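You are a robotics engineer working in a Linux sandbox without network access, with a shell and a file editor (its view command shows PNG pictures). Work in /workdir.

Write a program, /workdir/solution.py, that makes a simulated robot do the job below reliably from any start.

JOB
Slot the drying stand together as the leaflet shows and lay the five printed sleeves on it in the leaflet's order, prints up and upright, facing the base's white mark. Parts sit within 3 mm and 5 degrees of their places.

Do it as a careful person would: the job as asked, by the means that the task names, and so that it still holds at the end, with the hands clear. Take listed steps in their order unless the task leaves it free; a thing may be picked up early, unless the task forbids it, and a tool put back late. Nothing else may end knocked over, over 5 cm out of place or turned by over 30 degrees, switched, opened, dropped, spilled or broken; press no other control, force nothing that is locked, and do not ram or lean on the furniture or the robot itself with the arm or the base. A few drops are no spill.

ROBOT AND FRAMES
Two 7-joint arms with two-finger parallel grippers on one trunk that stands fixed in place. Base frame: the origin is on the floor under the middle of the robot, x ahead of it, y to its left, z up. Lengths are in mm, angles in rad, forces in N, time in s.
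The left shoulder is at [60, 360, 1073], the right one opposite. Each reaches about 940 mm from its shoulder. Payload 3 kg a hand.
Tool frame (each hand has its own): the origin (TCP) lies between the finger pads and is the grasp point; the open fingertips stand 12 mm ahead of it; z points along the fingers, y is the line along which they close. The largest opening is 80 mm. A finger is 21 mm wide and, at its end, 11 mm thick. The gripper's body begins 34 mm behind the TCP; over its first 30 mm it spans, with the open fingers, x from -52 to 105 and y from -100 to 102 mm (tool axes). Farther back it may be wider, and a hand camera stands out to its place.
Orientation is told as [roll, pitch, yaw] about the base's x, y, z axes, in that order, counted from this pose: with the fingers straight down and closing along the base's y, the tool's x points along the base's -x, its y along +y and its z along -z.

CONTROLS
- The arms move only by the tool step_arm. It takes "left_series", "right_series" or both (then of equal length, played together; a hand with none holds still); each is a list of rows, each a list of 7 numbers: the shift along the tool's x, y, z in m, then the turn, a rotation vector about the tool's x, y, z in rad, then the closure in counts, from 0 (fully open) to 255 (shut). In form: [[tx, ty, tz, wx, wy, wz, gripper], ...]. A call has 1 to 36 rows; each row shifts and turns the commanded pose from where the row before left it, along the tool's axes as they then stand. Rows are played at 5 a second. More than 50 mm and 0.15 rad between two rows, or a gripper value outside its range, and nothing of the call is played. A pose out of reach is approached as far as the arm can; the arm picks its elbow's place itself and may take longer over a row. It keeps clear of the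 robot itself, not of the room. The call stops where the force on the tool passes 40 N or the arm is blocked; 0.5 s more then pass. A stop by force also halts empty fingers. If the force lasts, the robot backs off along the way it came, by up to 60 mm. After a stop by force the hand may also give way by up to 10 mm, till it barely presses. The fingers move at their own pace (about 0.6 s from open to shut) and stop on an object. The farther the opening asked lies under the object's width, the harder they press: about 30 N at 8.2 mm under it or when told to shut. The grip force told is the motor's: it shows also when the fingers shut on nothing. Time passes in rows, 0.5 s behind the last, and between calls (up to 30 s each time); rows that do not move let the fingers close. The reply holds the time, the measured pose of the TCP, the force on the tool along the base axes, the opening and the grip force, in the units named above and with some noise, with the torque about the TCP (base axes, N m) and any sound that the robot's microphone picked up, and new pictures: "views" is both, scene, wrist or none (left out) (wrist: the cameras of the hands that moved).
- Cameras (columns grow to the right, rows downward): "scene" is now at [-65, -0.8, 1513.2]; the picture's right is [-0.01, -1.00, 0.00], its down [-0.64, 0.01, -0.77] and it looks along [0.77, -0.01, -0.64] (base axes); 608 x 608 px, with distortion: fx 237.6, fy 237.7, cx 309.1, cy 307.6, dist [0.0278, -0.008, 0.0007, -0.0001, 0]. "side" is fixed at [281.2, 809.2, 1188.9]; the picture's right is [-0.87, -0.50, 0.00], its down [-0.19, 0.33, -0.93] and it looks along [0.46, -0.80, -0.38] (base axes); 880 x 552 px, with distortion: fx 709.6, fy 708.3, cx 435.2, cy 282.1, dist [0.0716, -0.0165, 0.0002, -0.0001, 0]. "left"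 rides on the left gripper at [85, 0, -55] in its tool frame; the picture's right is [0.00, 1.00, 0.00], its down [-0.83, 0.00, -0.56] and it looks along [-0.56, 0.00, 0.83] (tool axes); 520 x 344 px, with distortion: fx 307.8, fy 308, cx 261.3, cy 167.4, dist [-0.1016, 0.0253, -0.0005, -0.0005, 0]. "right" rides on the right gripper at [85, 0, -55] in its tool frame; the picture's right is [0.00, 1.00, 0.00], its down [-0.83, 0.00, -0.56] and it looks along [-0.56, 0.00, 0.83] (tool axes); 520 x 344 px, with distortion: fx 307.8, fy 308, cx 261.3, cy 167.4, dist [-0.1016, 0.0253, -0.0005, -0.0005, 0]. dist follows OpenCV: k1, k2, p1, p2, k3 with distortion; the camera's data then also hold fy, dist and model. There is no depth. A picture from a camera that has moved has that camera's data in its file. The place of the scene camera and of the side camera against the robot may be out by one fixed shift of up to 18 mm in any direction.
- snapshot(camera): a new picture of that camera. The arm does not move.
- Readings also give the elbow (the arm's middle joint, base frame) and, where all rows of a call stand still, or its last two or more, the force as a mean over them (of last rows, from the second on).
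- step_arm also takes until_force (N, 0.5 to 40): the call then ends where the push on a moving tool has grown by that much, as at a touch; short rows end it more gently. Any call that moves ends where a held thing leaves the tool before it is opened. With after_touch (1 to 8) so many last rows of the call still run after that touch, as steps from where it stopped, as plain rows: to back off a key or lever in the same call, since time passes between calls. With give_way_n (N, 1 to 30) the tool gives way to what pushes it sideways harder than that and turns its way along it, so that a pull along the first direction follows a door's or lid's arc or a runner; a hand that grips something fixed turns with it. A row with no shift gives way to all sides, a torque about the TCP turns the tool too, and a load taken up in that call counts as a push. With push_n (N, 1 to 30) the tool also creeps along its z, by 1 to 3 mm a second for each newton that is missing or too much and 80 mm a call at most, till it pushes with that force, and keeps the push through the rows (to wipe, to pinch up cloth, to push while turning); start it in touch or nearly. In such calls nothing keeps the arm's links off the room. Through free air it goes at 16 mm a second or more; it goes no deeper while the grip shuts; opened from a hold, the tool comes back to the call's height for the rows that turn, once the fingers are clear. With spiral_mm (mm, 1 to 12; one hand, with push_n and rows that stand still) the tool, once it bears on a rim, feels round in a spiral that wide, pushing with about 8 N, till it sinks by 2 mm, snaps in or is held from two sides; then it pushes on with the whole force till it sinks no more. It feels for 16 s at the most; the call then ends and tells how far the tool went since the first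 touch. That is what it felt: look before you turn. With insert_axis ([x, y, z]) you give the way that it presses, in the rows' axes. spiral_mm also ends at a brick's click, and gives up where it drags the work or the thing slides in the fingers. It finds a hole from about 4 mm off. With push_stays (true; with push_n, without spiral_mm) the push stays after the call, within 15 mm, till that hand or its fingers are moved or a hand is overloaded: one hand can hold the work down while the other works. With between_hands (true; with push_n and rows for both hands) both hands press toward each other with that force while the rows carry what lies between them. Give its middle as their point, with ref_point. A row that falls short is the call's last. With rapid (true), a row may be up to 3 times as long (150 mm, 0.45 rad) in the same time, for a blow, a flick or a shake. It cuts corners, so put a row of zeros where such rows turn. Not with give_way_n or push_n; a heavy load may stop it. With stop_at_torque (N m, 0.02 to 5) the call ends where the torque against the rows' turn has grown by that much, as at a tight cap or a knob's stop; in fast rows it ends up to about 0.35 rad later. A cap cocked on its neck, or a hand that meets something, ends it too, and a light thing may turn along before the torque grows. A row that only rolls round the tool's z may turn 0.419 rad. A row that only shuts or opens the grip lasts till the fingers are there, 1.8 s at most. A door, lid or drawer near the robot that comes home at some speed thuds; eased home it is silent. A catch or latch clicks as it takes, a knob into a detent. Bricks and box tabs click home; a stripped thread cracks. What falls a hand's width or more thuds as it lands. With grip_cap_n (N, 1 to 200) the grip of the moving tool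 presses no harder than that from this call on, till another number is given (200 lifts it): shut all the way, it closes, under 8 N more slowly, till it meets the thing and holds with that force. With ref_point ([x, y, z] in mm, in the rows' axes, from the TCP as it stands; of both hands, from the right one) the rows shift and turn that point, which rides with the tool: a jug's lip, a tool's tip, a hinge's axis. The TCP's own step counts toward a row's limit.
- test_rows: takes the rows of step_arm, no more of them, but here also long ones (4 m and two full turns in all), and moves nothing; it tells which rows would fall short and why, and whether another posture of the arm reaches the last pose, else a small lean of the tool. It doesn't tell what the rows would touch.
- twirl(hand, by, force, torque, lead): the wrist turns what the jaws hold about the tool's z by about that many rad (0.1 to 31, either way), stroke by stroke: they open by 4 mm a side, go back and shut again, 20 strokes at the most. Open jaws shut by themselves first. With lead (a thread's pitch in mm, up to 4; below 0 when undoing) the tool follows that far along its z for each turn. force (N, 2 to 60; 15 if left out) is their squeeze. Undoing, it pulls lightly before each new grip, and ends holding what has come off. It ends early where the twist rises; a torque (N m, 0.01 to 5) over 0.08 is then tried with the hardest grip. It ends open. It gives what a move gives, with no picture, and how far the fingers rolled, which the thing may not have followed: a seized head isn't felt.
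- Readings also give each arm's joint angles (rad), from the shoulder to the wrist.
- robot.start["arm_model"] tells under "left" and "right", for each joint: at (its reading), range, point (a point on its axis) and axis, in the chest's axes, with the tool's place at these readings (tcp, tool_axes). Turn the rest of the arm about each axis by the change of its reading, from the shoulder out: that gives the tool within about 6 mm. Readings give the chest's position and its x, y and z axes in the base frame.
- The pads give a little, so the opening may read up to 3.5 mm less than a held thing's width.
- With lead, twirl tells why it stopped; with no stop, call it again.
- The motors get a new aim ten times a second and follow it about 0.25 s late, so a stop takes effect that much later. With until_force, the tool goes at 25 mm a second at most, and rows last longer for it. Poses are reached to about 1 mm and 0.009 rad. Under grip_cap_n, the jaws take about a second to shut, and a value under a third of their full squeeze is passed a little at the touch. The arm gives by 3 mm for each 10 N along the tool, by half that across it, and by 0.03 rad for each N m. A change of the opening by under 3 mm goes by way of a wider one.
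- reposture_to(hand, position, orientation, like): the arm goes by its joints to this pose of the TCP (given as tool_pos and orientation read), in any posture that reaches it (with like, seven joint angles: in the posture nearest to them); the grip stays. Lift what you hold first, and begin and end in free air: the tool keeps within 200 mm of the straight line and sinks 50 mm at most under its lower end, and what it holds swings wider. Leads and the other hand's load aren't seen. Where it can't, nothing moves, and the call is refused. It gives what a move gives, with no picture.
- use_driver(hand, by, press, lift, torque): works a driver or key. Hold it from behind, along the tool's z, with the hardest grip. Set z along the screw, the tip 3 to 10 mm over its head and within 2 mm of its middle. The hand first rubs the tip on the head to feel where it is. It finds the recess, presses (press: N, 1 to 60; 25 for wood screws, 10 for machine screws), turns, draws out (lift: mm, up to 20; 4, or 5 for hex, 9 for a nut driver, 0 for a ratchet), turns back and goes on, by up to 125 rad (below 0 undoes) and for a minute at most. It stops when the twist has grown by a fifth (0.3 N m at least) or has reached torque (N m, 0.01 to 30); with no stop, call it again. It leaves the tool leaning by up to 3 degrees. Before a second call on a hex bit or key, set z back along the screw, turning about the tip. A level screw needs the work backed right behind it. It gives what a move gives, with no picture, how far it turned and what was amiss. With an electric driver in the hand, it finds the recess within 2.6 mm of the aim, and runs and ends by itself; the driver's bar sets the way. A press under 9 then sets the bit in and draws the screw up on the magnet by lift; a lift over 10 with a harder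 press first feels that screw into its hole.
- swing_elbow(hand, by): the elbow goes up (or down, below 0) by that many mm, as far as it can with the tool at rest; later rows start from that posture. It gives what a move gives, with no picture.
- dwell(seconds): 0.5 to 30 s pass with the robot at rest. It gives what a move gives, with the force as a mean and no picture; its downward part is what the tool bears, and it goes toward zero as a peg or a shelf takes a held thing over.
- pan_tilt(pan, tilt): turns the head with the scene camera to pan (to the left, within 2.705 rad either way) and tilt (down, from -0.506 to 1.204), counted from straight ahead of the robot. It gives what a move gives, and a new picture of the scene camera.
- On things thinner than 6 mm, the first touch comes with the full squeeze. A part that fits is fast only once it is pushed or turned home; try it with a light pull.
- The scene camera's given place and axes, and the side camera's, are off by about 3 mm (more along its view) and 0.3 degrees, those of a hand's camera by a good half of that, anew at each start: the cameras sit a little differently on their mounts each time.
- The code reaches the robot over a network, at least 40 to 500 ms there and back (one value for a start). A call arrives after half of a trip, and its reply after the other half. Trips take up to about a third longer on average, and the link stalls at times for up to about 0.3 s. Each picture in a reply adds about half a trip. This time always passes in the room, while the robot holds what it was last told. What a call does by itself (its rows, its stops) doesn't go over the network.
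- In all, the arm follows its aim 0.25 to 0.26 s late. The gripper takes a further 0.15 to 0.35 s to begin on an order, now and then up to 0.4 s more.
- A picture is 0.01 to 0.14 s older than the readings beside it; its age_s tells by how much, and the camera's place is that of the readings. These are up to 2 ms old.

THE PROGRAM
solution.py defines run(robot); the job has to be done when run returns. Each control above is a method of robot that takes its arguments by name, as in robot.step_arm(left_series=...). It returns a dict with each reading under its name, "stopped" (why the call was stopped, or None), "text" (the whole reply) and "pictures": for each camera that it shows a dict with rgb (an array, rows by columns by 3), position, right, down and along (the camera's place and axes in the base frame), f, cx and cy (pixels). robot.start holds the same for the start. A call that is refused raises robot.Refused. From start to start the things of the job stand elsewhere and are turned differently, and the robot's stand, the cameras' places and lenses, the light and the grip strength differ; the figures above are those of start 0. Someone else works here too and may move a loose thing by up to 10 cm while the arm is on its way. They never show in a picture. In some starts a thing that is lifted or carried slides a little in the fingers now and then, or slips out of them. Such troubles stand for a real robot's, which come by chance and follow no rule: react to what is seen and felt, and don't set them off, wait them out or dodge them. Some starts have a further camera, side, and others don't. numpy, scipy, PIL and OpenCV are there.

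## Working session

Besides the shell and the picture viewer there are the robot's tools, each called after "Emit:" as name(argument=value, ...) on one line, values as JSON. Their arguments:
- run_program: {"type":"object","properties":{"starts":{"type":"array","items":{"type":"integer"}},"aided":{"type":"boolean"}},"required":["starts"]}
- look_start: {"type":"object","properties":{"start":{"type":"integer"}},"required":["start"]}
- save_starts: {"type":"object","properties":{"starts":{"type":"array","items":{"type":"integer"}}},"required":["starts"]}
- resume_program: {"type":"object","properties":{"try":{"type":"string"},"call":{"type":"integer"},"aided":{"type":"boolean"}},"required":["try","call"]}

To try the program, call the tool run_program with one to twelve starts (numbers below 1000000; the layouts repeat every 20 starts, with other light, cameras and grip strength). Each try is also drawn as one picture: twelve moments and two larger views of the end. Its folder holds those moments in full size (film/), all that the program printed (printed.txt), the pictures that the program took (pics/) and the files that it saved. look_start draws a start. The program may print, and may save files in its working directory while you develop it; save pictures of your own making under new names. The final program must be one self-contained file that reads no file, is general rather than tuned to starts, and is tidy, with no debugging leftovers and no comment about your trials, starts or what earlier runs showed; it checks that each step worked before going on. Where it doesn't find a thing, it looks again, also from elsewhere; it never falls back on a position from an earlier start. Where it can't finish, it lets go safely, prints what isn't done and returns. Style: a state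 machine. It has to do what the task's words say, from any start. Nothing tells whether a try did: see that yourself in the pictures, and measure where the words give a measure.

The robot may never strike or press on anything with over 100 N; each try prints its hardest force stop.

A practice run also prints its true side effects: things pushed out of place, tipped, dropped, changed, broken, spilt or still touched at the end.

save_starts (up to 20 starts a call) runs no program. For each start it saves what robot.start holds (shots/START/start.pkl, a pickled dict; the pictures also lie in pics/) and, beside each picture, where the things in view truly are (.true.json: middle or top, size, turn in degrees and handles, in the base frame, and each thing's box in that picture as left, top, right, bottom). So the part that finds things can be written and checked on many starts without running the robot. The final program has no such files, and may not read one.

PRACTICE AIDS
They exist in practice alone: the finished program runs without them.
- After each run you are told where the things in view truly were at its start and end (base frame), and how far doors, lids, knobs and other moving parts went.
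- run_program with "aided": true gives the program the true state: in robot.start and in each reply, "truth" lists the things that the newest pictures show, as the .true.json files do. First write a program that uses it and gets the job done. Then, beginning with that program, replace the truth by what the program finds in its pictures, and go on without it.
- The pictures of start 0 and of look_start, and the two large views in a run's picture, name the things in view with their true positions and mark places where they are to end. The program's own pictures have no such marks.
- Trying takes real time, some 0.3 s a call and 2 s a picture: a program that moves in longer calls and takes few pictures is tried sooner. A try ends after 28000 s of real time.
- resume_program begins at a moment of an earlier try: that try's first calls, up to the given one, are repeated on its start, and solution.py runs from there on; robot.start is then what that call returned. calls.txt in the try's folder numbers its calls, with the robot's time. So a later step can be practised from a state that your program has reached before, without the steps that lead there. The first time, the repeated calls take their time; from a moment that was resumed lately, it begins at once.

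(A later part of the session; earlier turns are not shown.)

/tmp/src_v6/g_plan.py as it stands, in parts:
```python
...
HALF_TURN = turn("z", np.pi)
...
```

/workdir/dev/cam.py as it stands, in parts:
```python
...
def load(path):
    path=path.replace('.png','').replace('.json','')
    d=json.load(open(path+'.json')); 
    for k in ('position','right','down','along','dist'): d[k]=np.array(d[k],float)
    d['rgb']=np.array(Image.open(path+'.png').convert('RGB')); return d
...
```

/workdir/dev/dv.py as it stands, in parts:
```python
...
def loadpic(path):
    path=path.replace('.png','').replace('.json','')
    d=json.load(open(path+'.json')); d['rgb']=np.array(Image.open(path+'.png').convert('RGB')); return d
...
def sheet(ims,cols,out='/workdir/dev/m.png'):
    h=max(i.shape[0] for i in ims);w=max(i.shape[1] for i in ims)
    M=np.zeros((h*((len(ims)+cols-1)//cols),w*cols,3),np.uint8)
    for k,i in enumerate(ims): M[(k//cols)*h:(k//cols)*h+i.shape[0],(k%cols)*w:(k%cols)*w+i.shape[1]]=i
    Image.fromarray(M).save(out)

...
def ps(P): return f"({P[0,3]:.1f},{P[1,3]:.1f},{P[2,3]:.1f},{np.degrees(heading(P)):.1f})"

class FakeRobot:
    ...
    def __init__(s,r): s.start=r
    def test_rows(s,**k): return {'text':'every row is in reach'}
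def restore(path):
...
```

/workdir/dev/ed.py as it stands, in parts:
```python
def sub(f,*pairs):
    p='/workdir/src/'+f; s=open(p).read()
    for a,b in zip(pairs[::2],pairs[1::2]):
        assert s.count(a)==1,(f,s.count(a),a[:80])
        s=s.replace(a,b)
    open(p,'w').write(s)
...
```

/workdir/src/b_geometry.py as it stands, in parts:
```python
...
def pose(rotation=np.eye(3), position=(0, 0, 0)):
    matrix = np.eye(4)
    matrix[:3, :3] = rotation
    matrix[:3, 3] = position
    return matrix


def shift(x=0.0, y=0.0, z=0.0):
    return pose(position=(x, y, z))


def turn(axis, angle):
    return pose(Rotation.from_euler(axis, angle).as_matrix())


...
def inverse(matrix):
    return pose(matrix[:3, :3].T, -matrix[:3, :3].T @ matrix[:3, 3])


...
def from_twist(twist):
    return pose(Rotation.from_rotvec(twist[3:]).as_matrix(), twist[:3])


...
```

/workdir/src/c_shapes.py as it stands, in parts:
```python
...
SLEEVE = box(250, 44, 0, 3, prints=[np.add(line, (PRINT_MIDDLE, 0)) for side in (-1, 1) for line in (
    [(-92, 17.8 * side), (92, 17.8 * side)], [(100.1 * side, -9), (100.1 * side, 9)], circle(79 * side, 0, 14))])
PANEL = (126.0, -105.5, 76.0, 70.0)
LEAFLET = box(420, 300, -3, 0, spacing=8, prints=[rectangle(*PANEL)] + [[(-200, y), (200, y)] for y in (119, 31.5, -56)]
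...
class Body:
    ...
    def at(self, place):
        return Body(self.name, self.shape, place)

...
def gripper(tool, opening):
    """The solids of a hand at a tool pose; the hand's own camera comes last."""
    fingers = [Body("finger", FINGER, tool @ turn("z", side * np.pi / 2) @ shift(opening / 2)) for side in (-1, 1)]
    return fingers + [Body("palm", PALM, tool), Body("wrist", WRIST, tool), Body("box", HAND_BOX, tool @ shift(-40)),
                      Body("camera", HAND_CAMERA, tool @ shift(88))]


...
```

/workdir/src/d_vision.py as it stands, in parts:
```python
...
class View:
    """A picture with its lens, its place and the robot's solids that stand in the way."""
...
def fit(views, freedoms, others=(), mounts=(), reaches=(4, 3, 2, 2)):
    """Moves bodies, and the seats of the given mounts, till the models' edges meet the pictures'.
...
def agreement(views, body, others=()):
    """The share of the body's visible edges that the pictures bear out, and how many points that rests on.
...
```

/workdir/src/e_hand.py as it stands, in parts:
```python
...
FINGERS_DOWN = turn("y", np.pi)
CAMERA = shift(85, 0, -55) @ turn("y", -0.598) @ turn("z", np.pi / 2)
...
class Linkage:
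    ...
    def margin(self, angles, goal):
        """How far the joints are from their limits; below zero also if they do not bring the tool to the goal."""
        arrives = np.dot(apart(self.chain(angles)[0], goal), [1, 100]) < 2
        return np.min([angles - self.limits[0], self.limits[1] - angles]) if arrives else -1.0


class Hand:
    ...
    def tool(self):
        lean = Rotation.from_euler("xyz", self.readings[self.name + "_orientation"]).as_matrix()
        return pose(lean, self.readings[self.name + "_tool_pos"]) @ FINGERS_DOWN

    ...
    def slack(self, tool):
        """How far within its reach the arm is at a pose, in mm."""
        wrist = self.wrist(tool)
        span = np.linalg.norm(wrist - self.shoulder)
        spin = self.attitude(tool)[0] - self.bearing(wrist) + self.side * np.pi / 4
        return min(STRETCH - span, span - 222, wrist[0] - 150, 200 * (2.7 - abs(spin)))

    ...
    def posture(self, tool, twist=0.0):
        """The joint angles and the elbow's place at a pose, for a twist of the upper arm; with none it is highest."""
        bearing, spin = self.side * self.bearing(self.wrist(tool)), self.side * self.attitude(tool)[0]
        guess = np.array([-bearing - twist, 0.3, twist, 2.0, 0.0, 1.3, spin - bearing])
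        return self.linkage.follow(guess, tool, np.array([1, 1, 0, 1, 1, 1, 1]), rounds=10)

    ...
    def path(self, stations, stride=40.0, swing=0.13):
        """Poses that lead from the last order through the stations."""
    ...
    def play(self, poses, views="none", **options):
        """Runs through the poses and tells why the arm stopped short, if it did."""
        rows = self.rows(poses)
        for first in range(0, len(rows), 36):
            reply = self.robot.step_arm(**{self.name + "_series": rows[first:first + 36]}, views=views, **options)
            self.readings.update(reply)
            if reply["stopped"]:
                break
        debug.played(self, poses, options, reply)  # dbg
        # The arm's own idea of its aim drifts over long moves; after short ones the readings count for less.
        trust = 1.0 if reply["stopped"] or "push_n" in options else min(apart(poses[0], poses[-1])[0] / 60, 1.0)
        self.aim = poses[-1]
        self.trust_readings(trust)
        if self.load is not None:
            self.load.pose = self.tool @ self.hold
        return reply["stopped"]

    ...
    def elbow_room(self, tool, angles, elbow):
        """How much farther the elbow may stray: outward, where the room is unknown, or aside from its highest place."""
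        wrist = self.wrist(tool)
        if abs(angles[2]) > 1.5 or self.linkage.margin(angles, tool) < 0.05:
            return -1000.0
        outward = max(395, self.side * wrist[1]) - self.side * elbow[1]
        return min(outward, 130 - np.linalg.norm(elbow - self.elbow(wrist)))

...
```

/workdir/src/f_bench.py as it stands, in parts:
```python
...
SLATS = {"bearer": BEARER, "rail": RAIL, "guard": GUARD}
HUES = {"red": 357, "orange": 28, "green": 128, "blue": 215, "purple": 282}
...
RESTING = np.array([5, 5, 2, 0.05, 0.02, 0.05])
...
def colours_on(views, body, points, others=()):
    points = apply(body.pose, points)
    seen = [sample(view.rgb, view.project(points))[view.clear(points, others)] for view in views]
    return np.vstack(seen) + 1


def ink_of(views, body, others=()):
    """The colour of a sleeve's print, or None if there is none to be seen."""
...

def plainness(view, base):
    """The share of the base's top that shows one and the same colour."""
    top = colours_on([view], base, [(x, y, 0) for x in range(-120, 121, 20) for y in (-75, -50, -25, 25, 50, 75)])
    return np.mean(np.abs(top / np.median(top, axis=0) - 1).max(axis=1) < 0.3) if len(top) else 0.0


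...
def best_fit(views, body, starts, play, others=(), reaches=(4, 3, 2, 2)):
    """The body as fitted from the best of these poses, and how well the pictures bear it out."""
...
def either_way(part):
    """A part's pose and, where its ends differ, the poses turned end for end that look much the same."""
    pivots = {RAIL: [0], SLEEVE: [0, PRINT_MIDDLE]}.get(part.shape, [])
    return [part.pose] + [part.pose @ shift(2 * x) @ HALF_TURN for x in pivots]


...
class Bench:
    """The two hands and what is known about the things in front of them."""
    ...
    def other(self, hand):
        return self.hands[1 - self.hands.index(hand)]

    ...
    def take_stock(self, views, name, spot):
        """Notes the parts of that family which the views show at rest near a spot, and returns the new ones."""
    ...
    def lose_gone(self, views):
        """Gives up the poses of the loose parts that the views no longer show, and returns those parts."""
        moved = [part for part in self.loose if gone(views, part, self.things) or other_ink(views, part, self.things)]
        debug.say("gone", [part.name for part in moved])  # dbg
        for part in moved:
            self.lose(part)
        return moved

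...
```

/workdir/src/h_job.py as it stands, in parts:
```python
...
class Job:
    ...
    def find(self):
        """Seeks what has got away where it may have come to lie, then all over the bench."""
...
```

View /workdir/runs/032_start175/film.png

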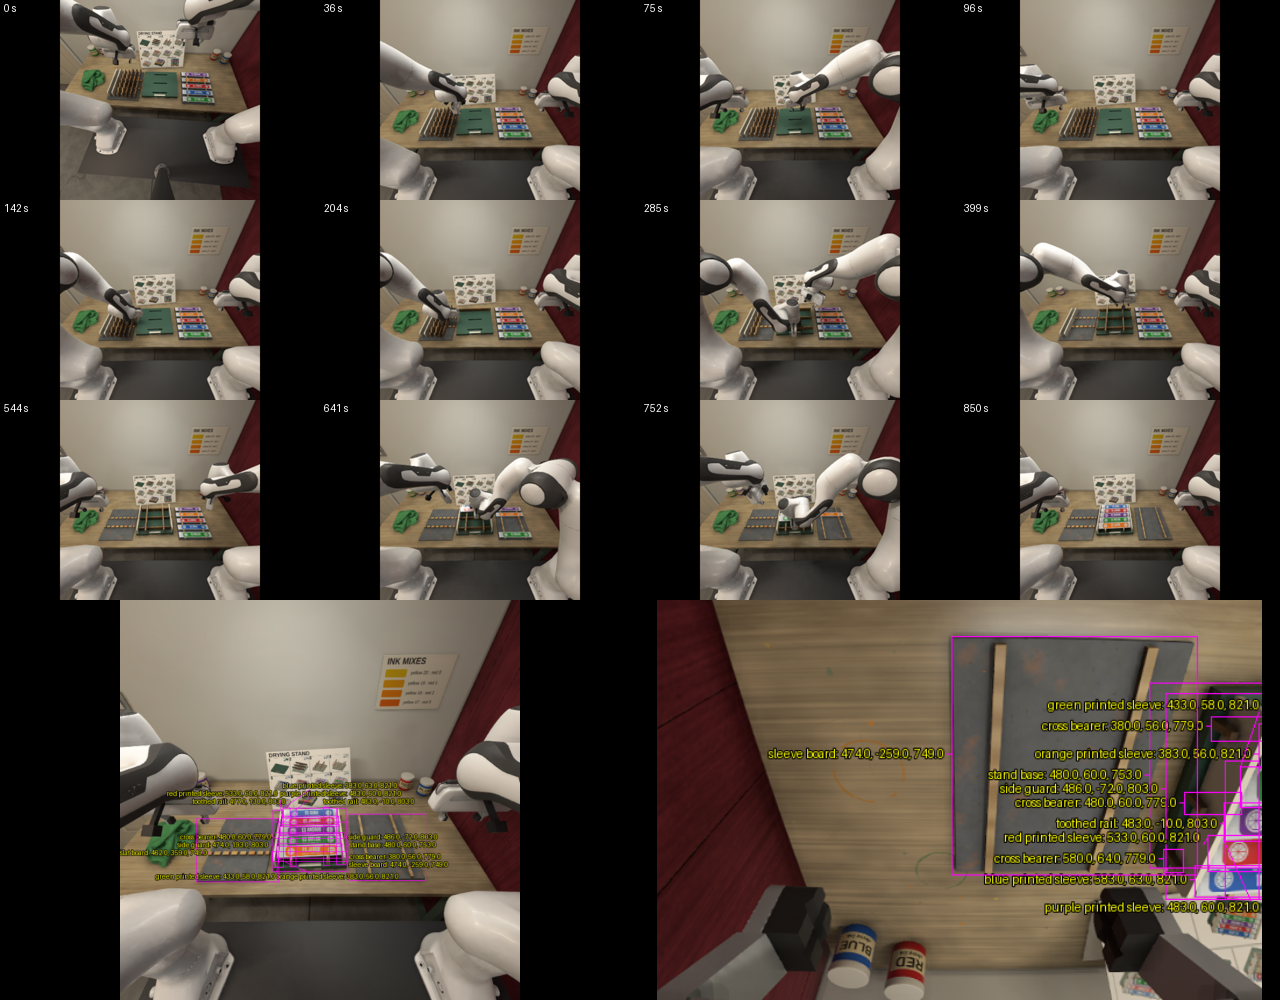

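```bash
cd /workdir && awk '$1>=62 && $1<=112' runs/032_start175/calls.txt | sed 's/step_arm/S/;s/test_rows/T/' | tr '\n' ';'; ls runs/032_start175/pics | grep png | head -50 | tail -32| tr '\n' ' '; python3 - <<'E'
import sys,glob
sys.path.insert(0,'dev')
from dv import *
ims=[]
for n in ('063_left','067_left','071_left','075_left','079_left','084_left','146_scene','149_left','152_left','157_left','189_left','192_left'):
    im=np.array(Image.open(f'runs/032_start179/pics/{n}.png').convert('RGB'))
    im=im[::-1,::-1].copy() if 'scene' not in n else im[130:474,44:564].copy()
    cv2.putText(im,n,(5,20),0,0.6,(255,255,0),2); ims.append(im)
sheet(ims,3)
E
```

```text
62 115.6 s S;63 116.2 s T;64 118.5 s S;65 120.1 s reposture_to;66 121.2 s S;67 122.3 s S;68 122.9 s T;69 126.8 s S;70 127.9 s S;71 129.0 s S;72 134.1 s T;73 137.4 s S;74 138.5 s S;75 141.1 s S;76 142.2 s S;77 143.3 s S;78 146.0 s S;79 147.9 s S;80 149.6 s S;81 153.5 s S;82 154.6 s S;83 155.6 s T;84 156.9 s S;85 158.2 s S;86 159.8 s reposture_to;87 162.3 s S;88 163.4 s S;89 164.7 s S;90 168.1 s S;91 169.2 s S;92 170.2 s S;93 171.3 s S;94 173.9 s S;95 175.8 s S;96 177.3 s S;97 179.3 s S;98 180.4 s S;99 181.6 s S;100 185.0 s S;101 185.4 s T;102 189.3 s S;103 190.6 s S;104 191.7 s S;105 194.4 s S;106 195.5 s S;107 196.6 s S;108 199.2 s S;109 200.3 s S;110 202.2 s S;111 203.9 s S;112 207.8 s S;062_scene.png 065_left.png 069_left.png 074_left.png 078_left.png 084_left.png 089_left.png 093_left.png 110_right.png 111_left.png 121_right.png 122_left.png 128_left.png 142_right.png 143_left.png 156_right.png 157_left.png 163_left.png 176_right.png 178_left.png 190_right.png 191_left.png 198_left.png 209_right.png 210_left.png 220_right.png 221_left.png 225_left.png 236_right.png 237_left.png 249_right.png 250_left.png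 
```

View /workdir/dev/m.png

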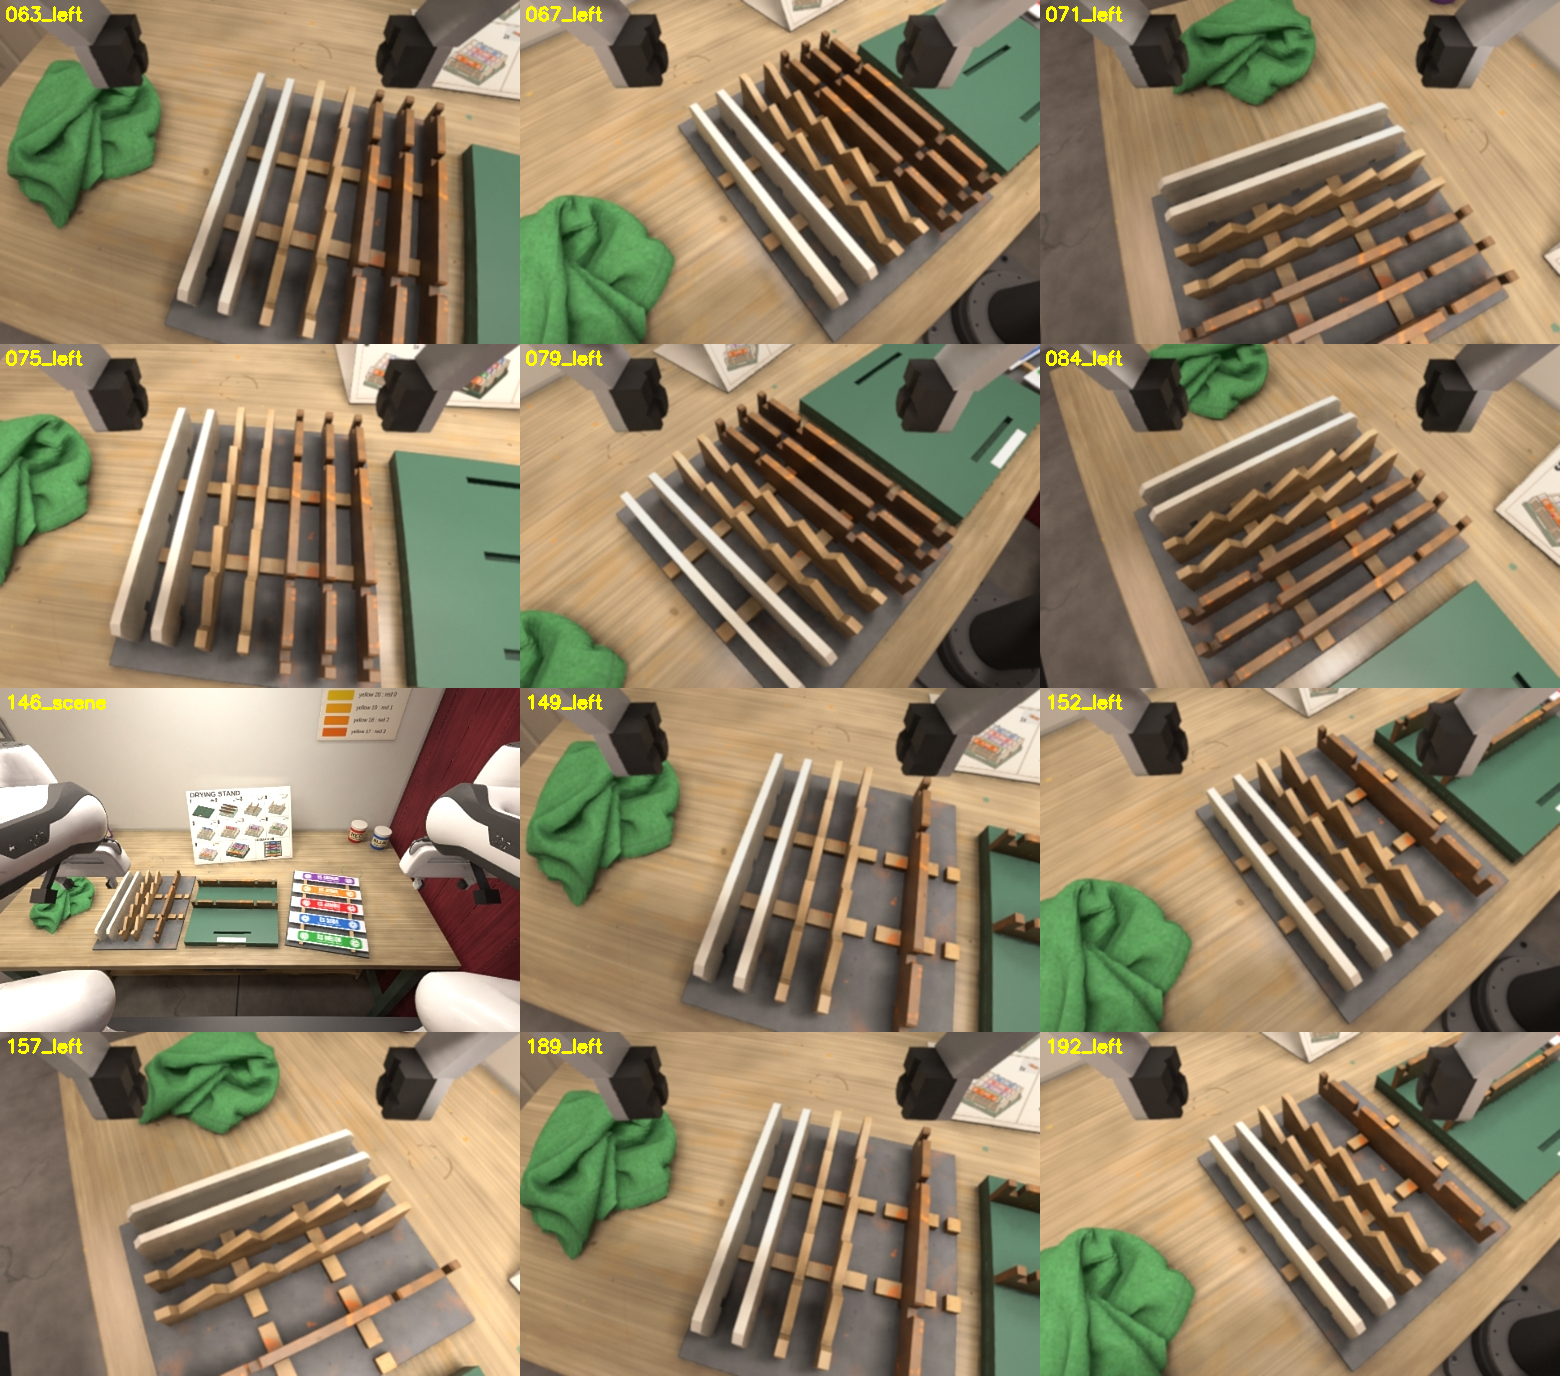

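Emit:
save_starts(starts=[179])

```text
shots/179: start.pkl, pics/000_scene.true.json, pics/000_right.true.json, pics/000_left.true.json, pics/000_side.true.json
```

```bash
cd /workdir && cat > dev/replay.py <<'E'
from dv import *
def setup(run,start,guess,upto=58):
    r=pickle.load(open(f'/workdir/shots/{start}/start.pkl','rb')); b=Bench(FakeRobot(r)); b.park=lambda h:None
    for h in b.hands:
        v=View(r['pictures'][h.name],h.mount); n=h.tool@CAMERA
        h.mount.bias=from_twist(np.r_[v.told[:3,3]-n[:3,3],Rotation.from_matrix(v.told[:3,:3]@n[:3,:3].T).as_rotvec()])
    def view(n,opening=80):
        f=glob.glob(f'/workdir/runs/{run}/pics/{n:03d}_*.png')[0]; h=b.hands['right' in f.split('/')[-1]]
        v=View(loadpic(f),h.mount); v.blockers=gripper(v.pose@inverse(CAMERA),opening)[:2]; return v
    ns=sorted(int(os.path.basename(f)[:3]) for f in glob.glob(f'/workdir/runs/{run}/pics/*t.png'))
    views=[view(n) for n in ns if 0<n<upto]
    b.base.pose=shift(guess[0],guess[1],767)@turn('z',np.radians(guess[2]))
    fit(views,{b.base:[10,10,10,0,0,0.1]},mounts=[h.mount for h in b.hands],reaches=(10,8,6,4,3,2,2,2))
    print('base',ps(b.base.pose),[round(agreement([v],b.base)[0],2) for v in views])
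    return b,view
E
cat > /tmp/a179.py <<'E'
import sys
sys.path.insert(0,'dev')
from replay import *
b,view=setup('032_start179',179,(496,104,-91),56)
for ns,spot in (((63,67,71),(512,480,775)),((75,79,84),(512,420,775))):
    views=[view(n) for n in ns]
    print('gone',[p.name for p in b.lose_gone(views)])
    t=b.take_stock(views,'bearer',np.array(spot,float))
    print([(p.name,ps(p.pose),np.round(agreement(views,p,b.things),2)) for p in t])
E
grep -n "take_stock" -A32 src/f_bench.py | sed -n 1,34p | cut -c1-250
```

```text
339:    def take_stock(self, views, name, spot):
340-        """Notes the parts of that family which the views show at rest near a spot, and returns the new ones."""
341-        debug.dump("stock", views, spot=spot)  # dbg
342-        finds, taken = [], []
343-        for kind in SLATS if name in SLATS else [name]:
344-            part = self.resting(kind, spot)
345-            angles = np.radians(np.arange(0, 180 if kind in ("bearer", "guard") else 360, 1.0))
346-            finds += [(score, part.at(place)) for score, place in search(views, part, part.pose, 240, angles, 2, 14)]
347-        finds = [find for score, find in sorted(finds, key=lambda entry: -entry[0]) if score > 0.25]
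348-        for _ in range(3):
349-            fresh = []
350-            for find in finds:
351-                if gap([find], self.things + taken + fresh) > 3:
352-                    fresh.append(find)
353-            finds, others = [find for find in finds if find not in fresh], self.things + taken + fresh
354-            for find in fresh:
355-                rest = [other for other in others if other is not find]
356-                find.pose = best_fit(views, find, either_way(find), RESTING, rest)[0].pose
357-                find.name = ink_of(views, find, self.things) if name in HUES else find.name
358-            debug.say("inspect", [(f.name, debug.ps(f.pose), np.round(agreement(views, f, others), 2).tolist()) for f in fresh])  # dbg
359-            taken += [find for find in fresh
360-                      if find.name and np.all(np.greater(agreement(views, find, others), (0.6, 60)))]
361-        debug.show("inspect", views, taken)  # dbg
362-        inks = [find.name for find in taken if find.shape is SLEEVE]
363-        self.loose = [part for part in self.loose if part.name not in inks] + taken
364-        return taken
365-
366-    # Parts that have fallen or been moved, and may lie any way up.
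367-
368-    def lose(self, part, *spots):
369-        self.loose = [other for other in self.loose if other is not part]
370-        self.lost = [(part, spot) for spot in spots or [part.middle]] + self.lost
371-
--
```

```bash
cd /workdir && python3 /tmp/a179.py 2>&1 | cut -c1-900
```

```text
base (495.9,104.1,766.9,-91.1) [np.float64(0.91), np.float64(0.98), np.float64(0.91), np.float64(0.93), np.float64(0.83), np.float64(0.83), np.float64(0.92), np.float64(0.96), np.float64(1.0), np.float64(0.99), np.float64(0.98), np.float64(0.99)]
   gone []
gone []
     best_fit guard 1 [('(511.7,481.3,748.9|-0.1,0.6)', np.float64(0.73))]
     best_fit guard 1 [('(511.8,518.1,748.7|-0.0,0.5)', np.float64(0.77))]
     best_fit bearer 1 [('(511.4,373.9,748.7|-0.0,0.3)', np.float64(0.78))]
     best_fit rail 2 [('(512.0,445.9,749.1|-0.1,0.1)', np.float64(0.84)), ('(512.1,445.8,749.3|179.9,0.2)', np.float64(0.43))]
     best_fit rail 2 [('(511.8,410.2,749.1|-0.0,0.2)', np.float64(0.81)), ('(511.9,410.2,748.7|180.0,0.2)', np.float64(0.31))]
     best_fit guard 1 [('(523.0,337.3,740.6|-0.0,1.1)', np.float64(0.6))]
     best_fit bearer 1 [('(511.5,301.6,748.3|-0.0,1.0)', np.float64(0.77))]
   inspect [('guard', '(511.7,481.3,748.9|-0.1,0.6)', [0.74, 814.41]), ('guard', '(511.8,518.1,748.7|-0.0,0.5)', [0.78, 781.92]), ('bearer', '(511.4,373.9,748.7|-0.0,0.3)', [0.79, 853.45]), ('rail', '(512.0,445.9,749.1|-0.1,0.1)', [0.85, 1024.7]), ('rail', '(511.8,410.2,749.1|-0.0,0.2)', [0.82, 951.84]), ('guard', '(523.0,337.3,740.6|-0.0,1.1)', [0.61, 574.02]), ('bearer', '(511.5,301.6,748.3|-0.0,1.0)', [0.78, 648.69])]
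   inspect []
   inspect []
[('guard', '(511.7,481.3,748.9,-0.1)', array([  0.74, 814.41])), ('guard', '(511.8,518.1,748.7,-0.0)', array([  0.78, 781.92])), ('bearer', '(511.4,373.9,748.7,-0.0)', array([  0.79, 853.45])), ('rail', '(512.0,445.9,749.1,-0.1)', array([   0.85, 1024.7 ])), ('rail', '(511.8,410.2,749.1,-0.0)', array([  0.82, 951.84])), ('guard', '(523.0,337.3,740.6,-0.0)', array([  0.61, 574.02])), ('bearer', '(511.5,301.6,748.3,-0.0)', array([  0.78, 648.69]))]
   gone []
gone []
   inspect []
   inspect []
   inspect []
[]
```

```bash
cd /workdir && cp -r src /tmp/src_v7 && cat dev/ed.py && sed -n 150,215p src/g_plan.py >/dev/null; grep -n "def pick_out" -A48 src/f_bench.py | cut -c1-200; grep -n "def measure_hold" -A24 src/f_bench.py | cut -c1-200; grep -n "def align" -A45 src/h_job.py | cut -c1-200
```

```text
def sub(f,*pairs):
    p='/workdir/src/'+f; s=open(p).read()
    for a,b in zip(pairs[::2],pairs[1::2]):
        assert s.count(a)==1,(f,s.count(a),a[:80])
        s=s.replace(a,b)
    open(p,'w').write(s)
def between(f,a,b,new):
    p='/workdir/src/'+f; s=open(p).read()
    assert s.count(a)==1,(f,s.count(a),a); i=s.index(a); j=s.index(b,i+len(a)) if b else len(s)
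    open(p,'w').write(s[:i]+new+s[j:])
401:    def pick_out(self, views, part, spot):
402-        def near(points):
403-            heights = points[..., 2] - self.table
404-            return (np.linalg.norm(points[..., :2] - spot[:2], axis=-1) < 300) & (heights > 2) & (heights < 138)
405-
406-        def possible(body):
407-            core, parts = 0.6 * body.points + 0.4 * body.middle, self.fixed + self.loose
408-            return (np.mean(self.base.distance(core) < -3) < 0.05
409-                    and all(np.mean(thing.distance(core) < 1) < 0.15 for thing in parts + [self.leaflet])
410-                    and (body.points[:, 2].min() < self.table + 28 or gap([body], [self.base] + parts) < 8)
411-                    and (part.name in SLATS or ink_of(views, body, self.things) == part.name)
412-                    and agreement(views, body, self.things)[1] > 75 * len(views))
413-
414-        sketches, finds = [Strokes(view, self.things) for view in views], []
415-        for edge in straight_edges(sketches, near, 30):
416-            poses = poses_on_edge(part.shape, edge)
417-            poses = poses[(poses[:, 2, 2] > -0.6) & (np.abs(poses[:, 2, 0]) < 0.6)]
418-            poses = poses[(poses[:, 2, :3] @ part.shape.points[::9].T + poses[:, 2, 3:]).min(axis=1) > self.table - 6]
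419-            scores = stroke_scores(sketches, part.shape, poses)
420-            finds += [(scores[index], part.at(poses[index])) for index in np.argsort(-scores)[:6]]
421-            debug.edge(edge, scores, poses)  # dbg
422-        starts = [part.pose]
423-        for _, find in sorted(finds, key=lambda find: -find[0]):
424-            if (len(starts) < 12 and all(np.dot(apart(find.pose, start), [1, 50]) > 8 for start in starts)
425-                    and possible(find)):
426-                starts.append(find.pose)
427-        found, _ = best_fit(views, part, starts, FALLEN, self.things, reaches=(6, 5, 4, 3, 3, 2, 2))
428-        found, share = best_fit(views, part, either_way(found), FALLEN, self.things)
429-        debug.say("sought", found.name, debug.ps(found.pose), round(share, 2), round(agreement(views, found, self.things)[1]))  # dbg
430-        debug.truth("sought", found)  # dbg
431-        debug.show("seek", views, [found], self.things)  # dbg
432-        if share < 0.6 or not possible(found):
433-            return None
434-        self.loose.append(found)
435-        for neighbour in self.loose[:-1]:
436-            if gap([neighbour], [found]) < 30:
437-                self.refit(views, neighbour, RESTING)
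438-        return found
439-
300:    def measure_hold(self, hand, views):
301-        """Finds how a part really sits in the fingers, from the other hand's view and the hand's own."""
302-        part, tool, others = hand.load, hand.tool, self.besides(hand.load)
303-        views, axes = [views[0], views[1].close_up()], np.abs(hand.hold[:3, :3]).T
304-        play = np.r_[axes @ [3, 0.3, 3], axes @ [0.01 if hand.span == SLAT_THICKNESS else 0.08, 0.05, 0.003]]
305-        starts = [tool @ shift(z=slide) @ turn("y", pitch) @ hand.hold
306-                  for slide in (0, 4, 8) for pitch in (0, -0.07, 0.07)]
307-        pads = tool @ turn("x", np.pi / 2)
308-        starts += [place for _, place in search(views[:1], part, pads, 30, np.radians(np.arange(-30, 30.1, 0.5)), 1, 2)]
309-        found, share = best_fit(views, part, starts, play, others)
310-        found, share = best_fit(views, part, [found.pose @ shift(x) for x in (0, -4, 4, -9, 9)], play, others)
311-        debug.say("held", part.name, "moved", debug.tw(inverse(part.pose) @ found.pose), round(share, 2), [np.round(agreement([v], found, others), 2).tolist() for v in views])  # dbg
312-        debug.truth("held", found)  # dbg
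313-        if share > 0.5:
314-            part.pose, hand.hold = found.pose, inverse(tool) @ found.pose
315-        return share > 0.5
316-
317-    # Parts that wait in their rack or on their board.
318-
319-    def resting(self, name, point):
320-        if name in SLATS:
321-            return Body(name, SLATS[name], self.level(point, RACK_LEVEL))
322-        return Body(name, SLEEVE, self.level(point, BOARD_LEVEL))
323-
324-    def hints(self, name, view):
236:    def align(self):
237-        bench, part, hand = self.bench, self.part, self.route.hand
238-        views = [bench.look(bench.other(hand)), bench.look(hand)]
239-        debug.dump("align", views, part=part)  # dbg
240-        if not hand.holding or not bench.measure_hold(hand, views):
241-            raise Setback(f"the {part.name} is not to be made out in the fingers")
242-        if self.route.place is None:
243-            debug.show("offer", views, [part], bench.besides(part))  # dbg
244-            return State.PLAN
245-        before = bench.base.pose
246-        if not bench.follow_stand(views):
247-            raise Setback("the base is not to be made out")
248-        debug.show("align", views, [part, bench.base], bench.besides(part))  # dbg
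249-        pitch = to_twist(hand.hold @ self.route.grip.held)[4]
250-        if (abs(pitch) > 0.16 or hand.slack(self.tool_over_goal(0)) < -5) and hand.reaches(self.origin):
251-            self.count_setback(f"align: the {part.name} cannot be seated with this grip")
252-            return State.PUT_BACK
253-        return State.SEAT if apart(before, bench.base.pose)[0] < 8 else State.CARRY
254-
255-    def seat(self):
256-        part, (hand, grip, place, _) = self.part, self.route
257-        if hand.feel(self.tool_over_goal(place.depth + 4), 5, stride=5):
258-            raise Setback(f"the {part.name} has met something above its place")
259-        hand.settle(self.tool_over_goal(place.depth + 3), within=0.8)
260-        debug.say("over", debug.tw(inverse(self.goal) @ part.pose))  # dbg
261-        if part.shape is SLEEVE:
262-            if not hand.feel(self.tool_over_goal(3.5), 4):
263-                hand.settle(self.tool_over_goal(3.5), within=0.8)
264-                hand.feel(self.tool_over_goal(0.3), 4)
265-        else:
266-            hand.feel(self.tool_over_goal(-2.5), 8)
267-            if part.pose[2, 3] - self.goal[2, 3] > 3 and hand.holding:
268-                debug.say("before spiral", debug.tw(inverse(self.goal) @ part.pose))  # dbg
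269-                hand.play([hand.aim] * 4, push_n=10, spiral_mm=2.5, insert_axis=list(-hand.aim[2, :3]))
270-        debug.say("down", debug.tw(inverse(self.goal) @ part.pose))  # dbg
271-        if part.pose[2, 3] - self.goal[2, 3] > 3 and hand.holding:
272-            raise Setback(f"the {part.name} does not go in")
273-        hand.release(grip.span + (9 if part.shape is SLEEVE else 6))
274-        hand.move(hand.aim @ shift(z=-25), stride=10)
275-        return State.CHECK
276-
277-    def check(self):
278-        bench, part, (hand, _, place, goal) = self.bench, self.part, self.route
279-        hand.width = 80
280-        hand.move(raised(hand.aim, 85))
281-        views = [bench.look(bench.other(hand)), bench.look(hand)]
```

```bash
cd /workdir && python3 - <<'E'
import sys
sys.path.insert(0,'dev')
from ed import *
# kinds compete for each spot
sub('f_bench.py','''                find.pose = best_fit(views, find, either_way(find), RESTING, rest)[0].pose
                find.name = ink_of(views, find, self.things) if name in HUES else find.name
''','''                rivals = [other for other in finds if np.linalg.norm(other.middle - find.middle) < 20]
                best, _ = max((best_fit(views, rival, either_way(rival), RESTING, rest) for rival in [find] + rivals),
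                              key=lambda entry: entry[1])
                find.shape, find.pose = best.shape, best.pose
                find.name = ink_of(views, find, self.things) if name in HUES else best.name
''',
'''def plainness(view, base):''','''def right_colours(views, part, others):
    """Whether a part that is taken for a sleeve shows its print or, if it lies overturned, its white back."""
    if part.shape is not SLEEVE or part.pose[2, 2] > -0.6:
        return part.shape is not SLEEVE or ink_of(views, part, others) == part.name
    back = colours_on(views, part, [(x, y, 0) for x in range(-100, 101, 10) for y in (-12, 0, 12)], others)
    bright = np.percentile([view.rgb.max(axis=2) for view in views], 95)
    return len(back) > 20 and np.mean(back.min(axis=1) > np.maximum(0.7 * back.max(axis=1), 0.5 * bright)) > 0.8


def plainness(view, base):''',
'''                    and (part.name in SLATS or ink_of(views, body, self.things) == part.name)
''','''                    and right_colours(views, body, self.things)
''',
'''            finds += [(scores[index], part.at(poses[index])) for index in np.argsort(-scores)[:6]]
''','''            finds += [(scores[index], part.at(poses[index] @ side)) for index in np.argsort(-scores)[:6]
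                      for side in [np.eye(4)] + [OVERTURN] * (part.shape is SLEEVE)]
''',
'''        found, share = best_fit(views, part, [found.pose @ shift(x) for x in (0, -4, 4, -9, 9)], play, others)
''','''        # A sleeve that was taken by its blank back may be either way round.
        ways = [found.pose] + [found.pose @ HALF_TURN] * int(part.shape is SLEEVE and hand.hold[2, 2] > 0)
        found, share = best_fit(views, part, [way @ shift(x) for way in ways for x in (0, -4, 4, -9, 9)], play, others)
''')
sub('c_shapes.py','''PANEL = (''','''OVERTURN = shift(z=SLEEVE.high[2]) @ turn("x", np.pi)
PANEL = (''')
E
grep -n "dbg" src/g_plan.py src/h_job.py | cut -c1-200
```

```text
src/g_plan.py:213:            debug.say("plan", part.name, plan.hand.name, "pass" if plan.place is None else "", "grip", plan.grip.tool[:3, 3].round(1), plan.grip.tool[:3, :3][:, [0, 2]].T.round(2).to
src/h_job.py:23:            debug.state(self, state)  # dbg
src/h_job.py:37:        debug.say("SETBACK", what)  # dbg
src/h_job.py:148:        debug.say("draw", self.to_draw, hand.name, part.name, debug.ps(part.pose), grip.tool[:3, 3])  # dbg
src/h_job.py:170:        debug.say("shove", hand.name, part.name, way.round(1), debug.ps(tool), on_top)  # dbg
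src/h_job.py:198:        debug.show("pick", [view], [part], bench.besides(part))  # dbg
src/h_job.py:239:        debug.dump("align", views, part=part)  # dbg
src/h_job.py:243:            debug.show("offer", views, [part], bench.besides(part))  # dbg
src/h_job.py:248:        debug.show("align", views, [part, bench.base], bench.besides(part))  # dbg
src/h_job.py:260:        debug.say("over", debug.tw(inverse(self.goal) @ part.pose))  # dbg
src/h_job.py:268:                debug.say("before spiral", debug.tw(inverse(self.goal) @ part.pose))  # dbg
src/h_job.py:270:        debug.say("down", debug.tw(inverse(self.goal) @ part.pose))  # dbg
src/h_job.py:285:        debug.dump("check", views, part=part)  # dbg
src/h_job.py:289:        debug.say("check", part.name, debug.tw(from_twist(place.miss(bench.base, part))), round(share, 2))  # dbg
src/h_job.py:290:        debug.show("check", views, [part, bench.base], bench.things)  # dbg
src/h_job.py:311:        debug.dump("review", views)  # dbg
src/h_job.py:315:            debug.say("review", part.name, debug.tw(from_twist(place.miss(bench.base, found))), round(share, 2), round(agreement(views, found, bench.besides(part))[1]))  # dbg
src/h_job.py:361:    debug.begin(robot)  # dbg
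```

Emit:
save_starts(starts=[180])

```text
shots/180: start.pkl, pics/000_scene.true.json, pics/000_right.true.json, pics/000_left.true.json, pics/000_side.true.json
```

```bash
cd /workdir && cat > /tmp/reach.py <<'E'
import sys
sys.path.insert(0,'dev')
from dv import *
r=pickle.load(open('shots/180/start.pkl','rb')); b=Bench(FakeRobot(r))
for pos in ((470,60),(595,150),(497,-46),(724,-11)):
  print(pos)
  for h in b.hands:
    for lean in (60,70,80,90,100):
        out=[]
        for spin in (0,90,180,270):
            t=shift(*pos,767+240)@turn('x',-h.side*np.radians(lean))@turn('z',np.radians(spin))@FINGERS_DOWN
            a,e=h.posture(t)
            out.append(f"spin{spin}(camz {t[2,0]:+.1f}) sl {h.slack(t):4.0f} mg {h.linkage.margin(a,t):5.2f} room {h.elbow_room(t,a,e):5.0f}")
        print(' ',h.name,lean,' | '.join(out))
E
python3 /tmp/reach.py
```

```text
(470, 60)
  left 60 spin0(camz -0.0) sl  121 mg  0.54 room    59 | spin90(camz +0.9) sl    3 mg  0.54 room    59 | spin180(camz +0.0) sl  121 mg -0.20 room -1000 | spin270(camz -0.9) sl  121 mg  0.54 room    59
  left 70 spin0(camz -0.0) sl  116 mg  0.53 room    60 | spin90(camz +0.9) sl    7 mg  0.53 room    60 | spin180(camz +0.0) sl  116 mg -0.35 room -1000 | spin270(camz -0.9) sl  116 mg  0.53 room    60
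  left 80 spin0(camz -0.0) sl  115 mg  0.52 room    62 | spin90(camz +1.0) sl   11 mg  0.52 room    62 | spin180(camz +0.0) sl  115 mg -0.47 room -1000 | spin270(camz -1.0) sl  115 mg  0.52 room    62
  left 90 spin0(camz -0.0) sl  118 mg  0.53 room    64 | spin90(camz +1.0) sl   13 mg  0.53 room    64 | spin180(camz +0.0) sl  118 mg -0.56 room -1000 | spin270(camz -1.0) sl  118 mg  0.53 room    64
  left 100 spin0(camz +0.0) sl  125 mg  0.54 room    67 | spin90(camz +1.0) sl   14 mg  0.54 room    67 | spin180(camz +0.0) sl  124 mg -0.64 room -1000 | spin270(camz -1.0) sl  125 mg  0.54 room    67
  right 60 spin0(camz -0.0) sl  176 mg  0.74 room   103 | spin90(camz -0.9) sl  176 mg  0.74 room   103 | spin180(camz -0.0) sl  176 mg -0.16 room -1000 | spin270(camz +0.9) sl  -52 mg  0.74 room   103
  right 70 spin0(camz -0.0) sl  169 mg  0.72 room   102 | spin90(camz -0.9) sl  169 mg  0.72 room   102 | spin180(camz -0.0) sl  169 mg -0.33 room -1000 | spin270(camz +0.9) sl  -51 mg  0.72 room   102
  right 80 spin0(camz -0.0) sl  167 mg  0.69 room   100 | spin90(camz -1.0) sl  167 mg  0.69 room   100 | spin180(camz -0.0) sl  167 mg -0.46 room -1000 | spin270(camz +1.0) sl  -49 mg  0.69 room   100
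  right 90 spin0(camz -0.0) sl  169 mg  0.68 room   101 | spin90(camz -1.0) sl  169 mg  0.68 room   101 | spin180(camz -0.0) sl  169 mg -0.56 room -1000 | spin270(camz +1.0) sl  -48 mg  0.68 room   101
  right 100 spin0(camz +0.0) sl  174 mg  0.68 room   103 | spin90(camz -1.0) sl  174 mg  0.68 room   103 | spin180(camz -0.0) sl  174 mg -0.64 room -1000 | spin270(camz +1.0) sl  -46 mg  0.68 room   103
(595, 150)
  left 60 spin0(camz -0.0) sl  227 mg  0.87 room    52 | spin90(camz +0.9) sl   57 mg  0.87 room    52 | spin180(camz +0.0) sl   81 mg -0.17 room -1000 | spin270(camz -0.9) sl  227 mg  0.87 room    52
  left 70 spin0(camz -0.0) sl  225 mg  0.87 room    47 | spin90(camz +0.9) sl   62 mg  0.87 room    47 | spin180(camz +0.0) sl   75 mg -0.28 room -1000 | spin270(camz -0.9) sl  225 mg  0.87 room    47
  left 80 spin0(camz -0.0) sl  226 mg  0.88 room    41 | spin90(camz +1.0) sl   66 mg  0.88 room    41 | spin180(camz +0.0) sl   72 mg -0.36 room -1000 | spin270(camz -1.0) sl  226 mg  0.88 room    41
  left 90 spin0(camz -0.0) sl  229 mg  0.89 room    36 | spin90(camz +1.0) sl   67 mg  0.89 room    36 | spin180(camz +0.0) sl   70 mg -0.43 room -1000 | spin270(camz -1.0) sl  229 mg  0.89 room    36
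  left 100 spin0(camz +0.0) sl  235 mg  0.91 room    32 | spin90(camz +1.0) sl   67 mg  0.91 room    32 | spin180(camz +0.0) sl   70 mg -0.49 room -1000 | spin270(camz -1.0) sl  235 mg  0.91 room    32
  right 60 spin0(camz -0.0) sl  156 mg  1.24 room   115 | spin90(camz -0.9) sl  156 mg  1.24 room   115 | spin180(camz -0.0) sl  156 mg  0.07 room   115 | spin270(camz +0.9) sl  -53 mg  0.94 room   115
  right 70 spin0(camz -0.0) sl  163 mg  1.17 room   115 | spin90(camz -0.9) sl  163 mg  1.17 room   115 | spin180(camz -0.0) sl  163 mg -0.12 room -1000 | spin270(camz +0.9) sl  -52 mg  1.14 room   115
  right 80 spin0(camz -0.0) sl  165 mg  1.00 room   114 | spin90(camz -1.0) sl  165 mg  1.00 room   114 | spin180(camz -0.0) sl  165 mg -0.27 room -1000 | spin270(camz +1.0) sl  -51 mg  1.00 room   114
  right 90 spin0(camz -0.0) sl  165 mg  0.87 room   113 | spin90(camz -1.0) sl  165 mg  0.87 room   113 | spin180(camz -0.0) sl  165 mg -0.38 room -1000 | spin270(camz +1.0) sl  -50 mg  0.87 room   113
  right 100 spin0(camz +0.0) sl  160 mg  0.76 room   113 | spin90(camz -1.0) sl  160 mg  0.76 room   113 | spin180(camz -0.0) sl  160 mg -0.46 room -1000 | spin270(camz +1.0) sl  -49 mg  0.76 room   113
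(497, -46)
  left 60 spin0(camz -0.0) sl  191 mg  0.78 room   104 | spin90(camz +0.9) sl  -40 mg  0.78 room   104 | spin180(camz +0.0) sl  177 mg -0.14 room -1000 | spin270(camz -0.9) sl  191 mg  0.78 room   104
  left 70 spin0(camz -0.0) sl  185 mg  0.76 room   103 | spin90(camz +0.9) sl  -38 mg  0.76 room   103 | spin180(camz +0.0) sl  175 mg -0.31 room -1000 | spin270(camz -0.9) sl  185 mg  0.76 room   103
  left 80 spin0(camz -0.0) sl  182 mg  0.74 room   103 | spin90(camz +1.0) sl  -36 mg  0.74 room   103 | spin180(camz +0.0) sl  174 mg -0.43 room -1000 | spin270(camz -1.0) sl  182 mg  0.74 room   103
  left 90 spin0(camz -0.0) sl  184 mg  0.73 room   103 | spin90(camz +1.0) sl  -35 mg  0.73 room   103 | spin180(camz +0.0) sl  172 mg -0.53 room -1000 | spin270(camz -1.0) sl  184 mg  0.73 room   103
  left 100 spin0(camz +0.0) sl  190 mg  0.74 room   105 | spin90(camz +1.0) sl  -33 mg  0.74 room   105 | spin180(camz +0.0) sl  171 mg -0.61 room -1000 | spin270(camz -1.0) sl  190 mg  0.74 room   105
  right 60 spin0(camz -0.0) sl  151 mg  0.64 room    69 | spin90(camz -0.9) sl  151 mg  0.64 room    69 | spin180(camz -0.0) sl  137 mg -0.18 room -1000 | spin270(camz +0.9) sl    0 mg  0.64 room    69
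  right 70 spin0(camz -0.0) sl  146 mg  0.63 room    69 | spin90(camz -0.9) sl  146 mg  0.63 room    69 | spin180(camz -0.0) sl  133 mg -0.33 room -1000 | spin270(camz +0.9) sl    4 mg  0.63 room    69
  right 80 spin0(camz -0.0) sl  145 mg  0.62 room    70 | spin90(camz -1.0) sl  145 mg  0.62 room    70 | spin180(camz -0.0) sl  130 mg -0.44 room -1000 | spin270(camz +1.0) sl    7 mg  0.62 room    70
  right 90 spin0(camz -0.0) sl  148 mg  0.62 room    71 | spin90(camz -1.0) sl  148 mg  0.62 room    71 | spin180(camz -0.0) sl  128 mg -0.54 room -1000 | spin270(camz +1.0) sl    9 mg  0.62 room    71
  right 100 spin0(camz +0.0) sl  154 mg  0.63 room    74 | spin90(camz -1.0) sl  154 mg  0.63 room    74 | spin180(camz -0.0) sl  127 mg -0.61 room -1000 | spin270(camz +1.0) sl   10 mg  0.63 room    74
(724, -11)
  left 60 spin0(camz -0.0) sl  102 mg  1.10 room   118 | spin90(camz +0.9) sl    7 mg  0.90 room   118 | spin180(camz +0.0) sl  102 mg  0.11 room   118 | spin270(camz -0.9) sl  102 mg  1.10 room   118
  left 70 spin0(camz -0.0) sl  106 mg  1.08 room   115 | spin90(camz +0.9) sl   10 mg  1.04 room   115 | spin180(camz +0.0) sl  106 mg -0.03 room -1000 | spin270(camz -0.9) sl  106 mg  1.08 room   115
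  left 80 spin0(camz -0.0) sl  108 mg  1.04 room   110 | spin90(camz +1.0) sl   12 mg  1.04 room   110 | spin180(camz +0.0) sl  108 mg -0.13 room -1000 | spin270(camz -1.0) sl  108 mg  1.04 room   110
  left 90 spin0(camz -0.0) sl  106 mg  0.99 room   108 | spin90(camz +1.0) sl   13 mg  0.99 room   108 | spin180(camz +0.0) sl  106 mg -0.22 room -1000 | spin270(camz -1.0) sl  106 mg  0.99 room   108
  left 100 spin0(camz +0.0) sl  101 mg  0.93 room   107 | spin90(camz +1.0) sl   13 mg  0.93 room   107 | spin180(camz +0.0) sl  101 mg -0.28 room -1000 | spin270(camz -1.0) sl  101 mg  0.93 room   107
  right 60 spin0(camz -0.0) sl  108 mg  1.12 room   111 | spin90(camz -0.9) sl  108 mg  1.12 room   111 | spin180(camz -0.0) sl  108 mg  0.09 room   111 | spin270(camz +0.9) sl   14 mg  0.93 room   111
  right 70 spin0(camz -0.0) sl  112 mg  1.09 room   105 | spin90(camz -0.9) sl  112 mg  1.09 room   105 | spin180(camz -0.0) sl  112 mg -0.04 room -1000 | spin270(camz +0.9) sl   17 mg  1.05 room   105
  right 80 spin0(camz -0.0) sl  113 mg  1.06 room   101 | spin90(camz -1.0) sl  113 mg  1.06 room   101 | spin180(camz -0.0) sl  113 mg -0.14 room -1000 | spin270(camz +1.0) sl   19 mg  1.06 room   101
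  right 90 spin0(camz -0.0) sl  112 mg  1.00 room    98 | spin90(camz -1.0) sl  112 mg  1.00 room    98 | spin180(camz -0.0) sl  112 mg -0.22 room -1000 | spin270(camz +1.0) sl   20 mg  1.00 room    98
  right 100 spin0(camz +0.0) sl  107 mg  0.94 room    96 | spin90(camz -1.0) sl  107 mg  0.94 room    96 | spin180(camz -0.0) sl  107 mg -0.28 room -1000 | spin270(camz +1.0) sl   20 mg  0.94 room    96
```

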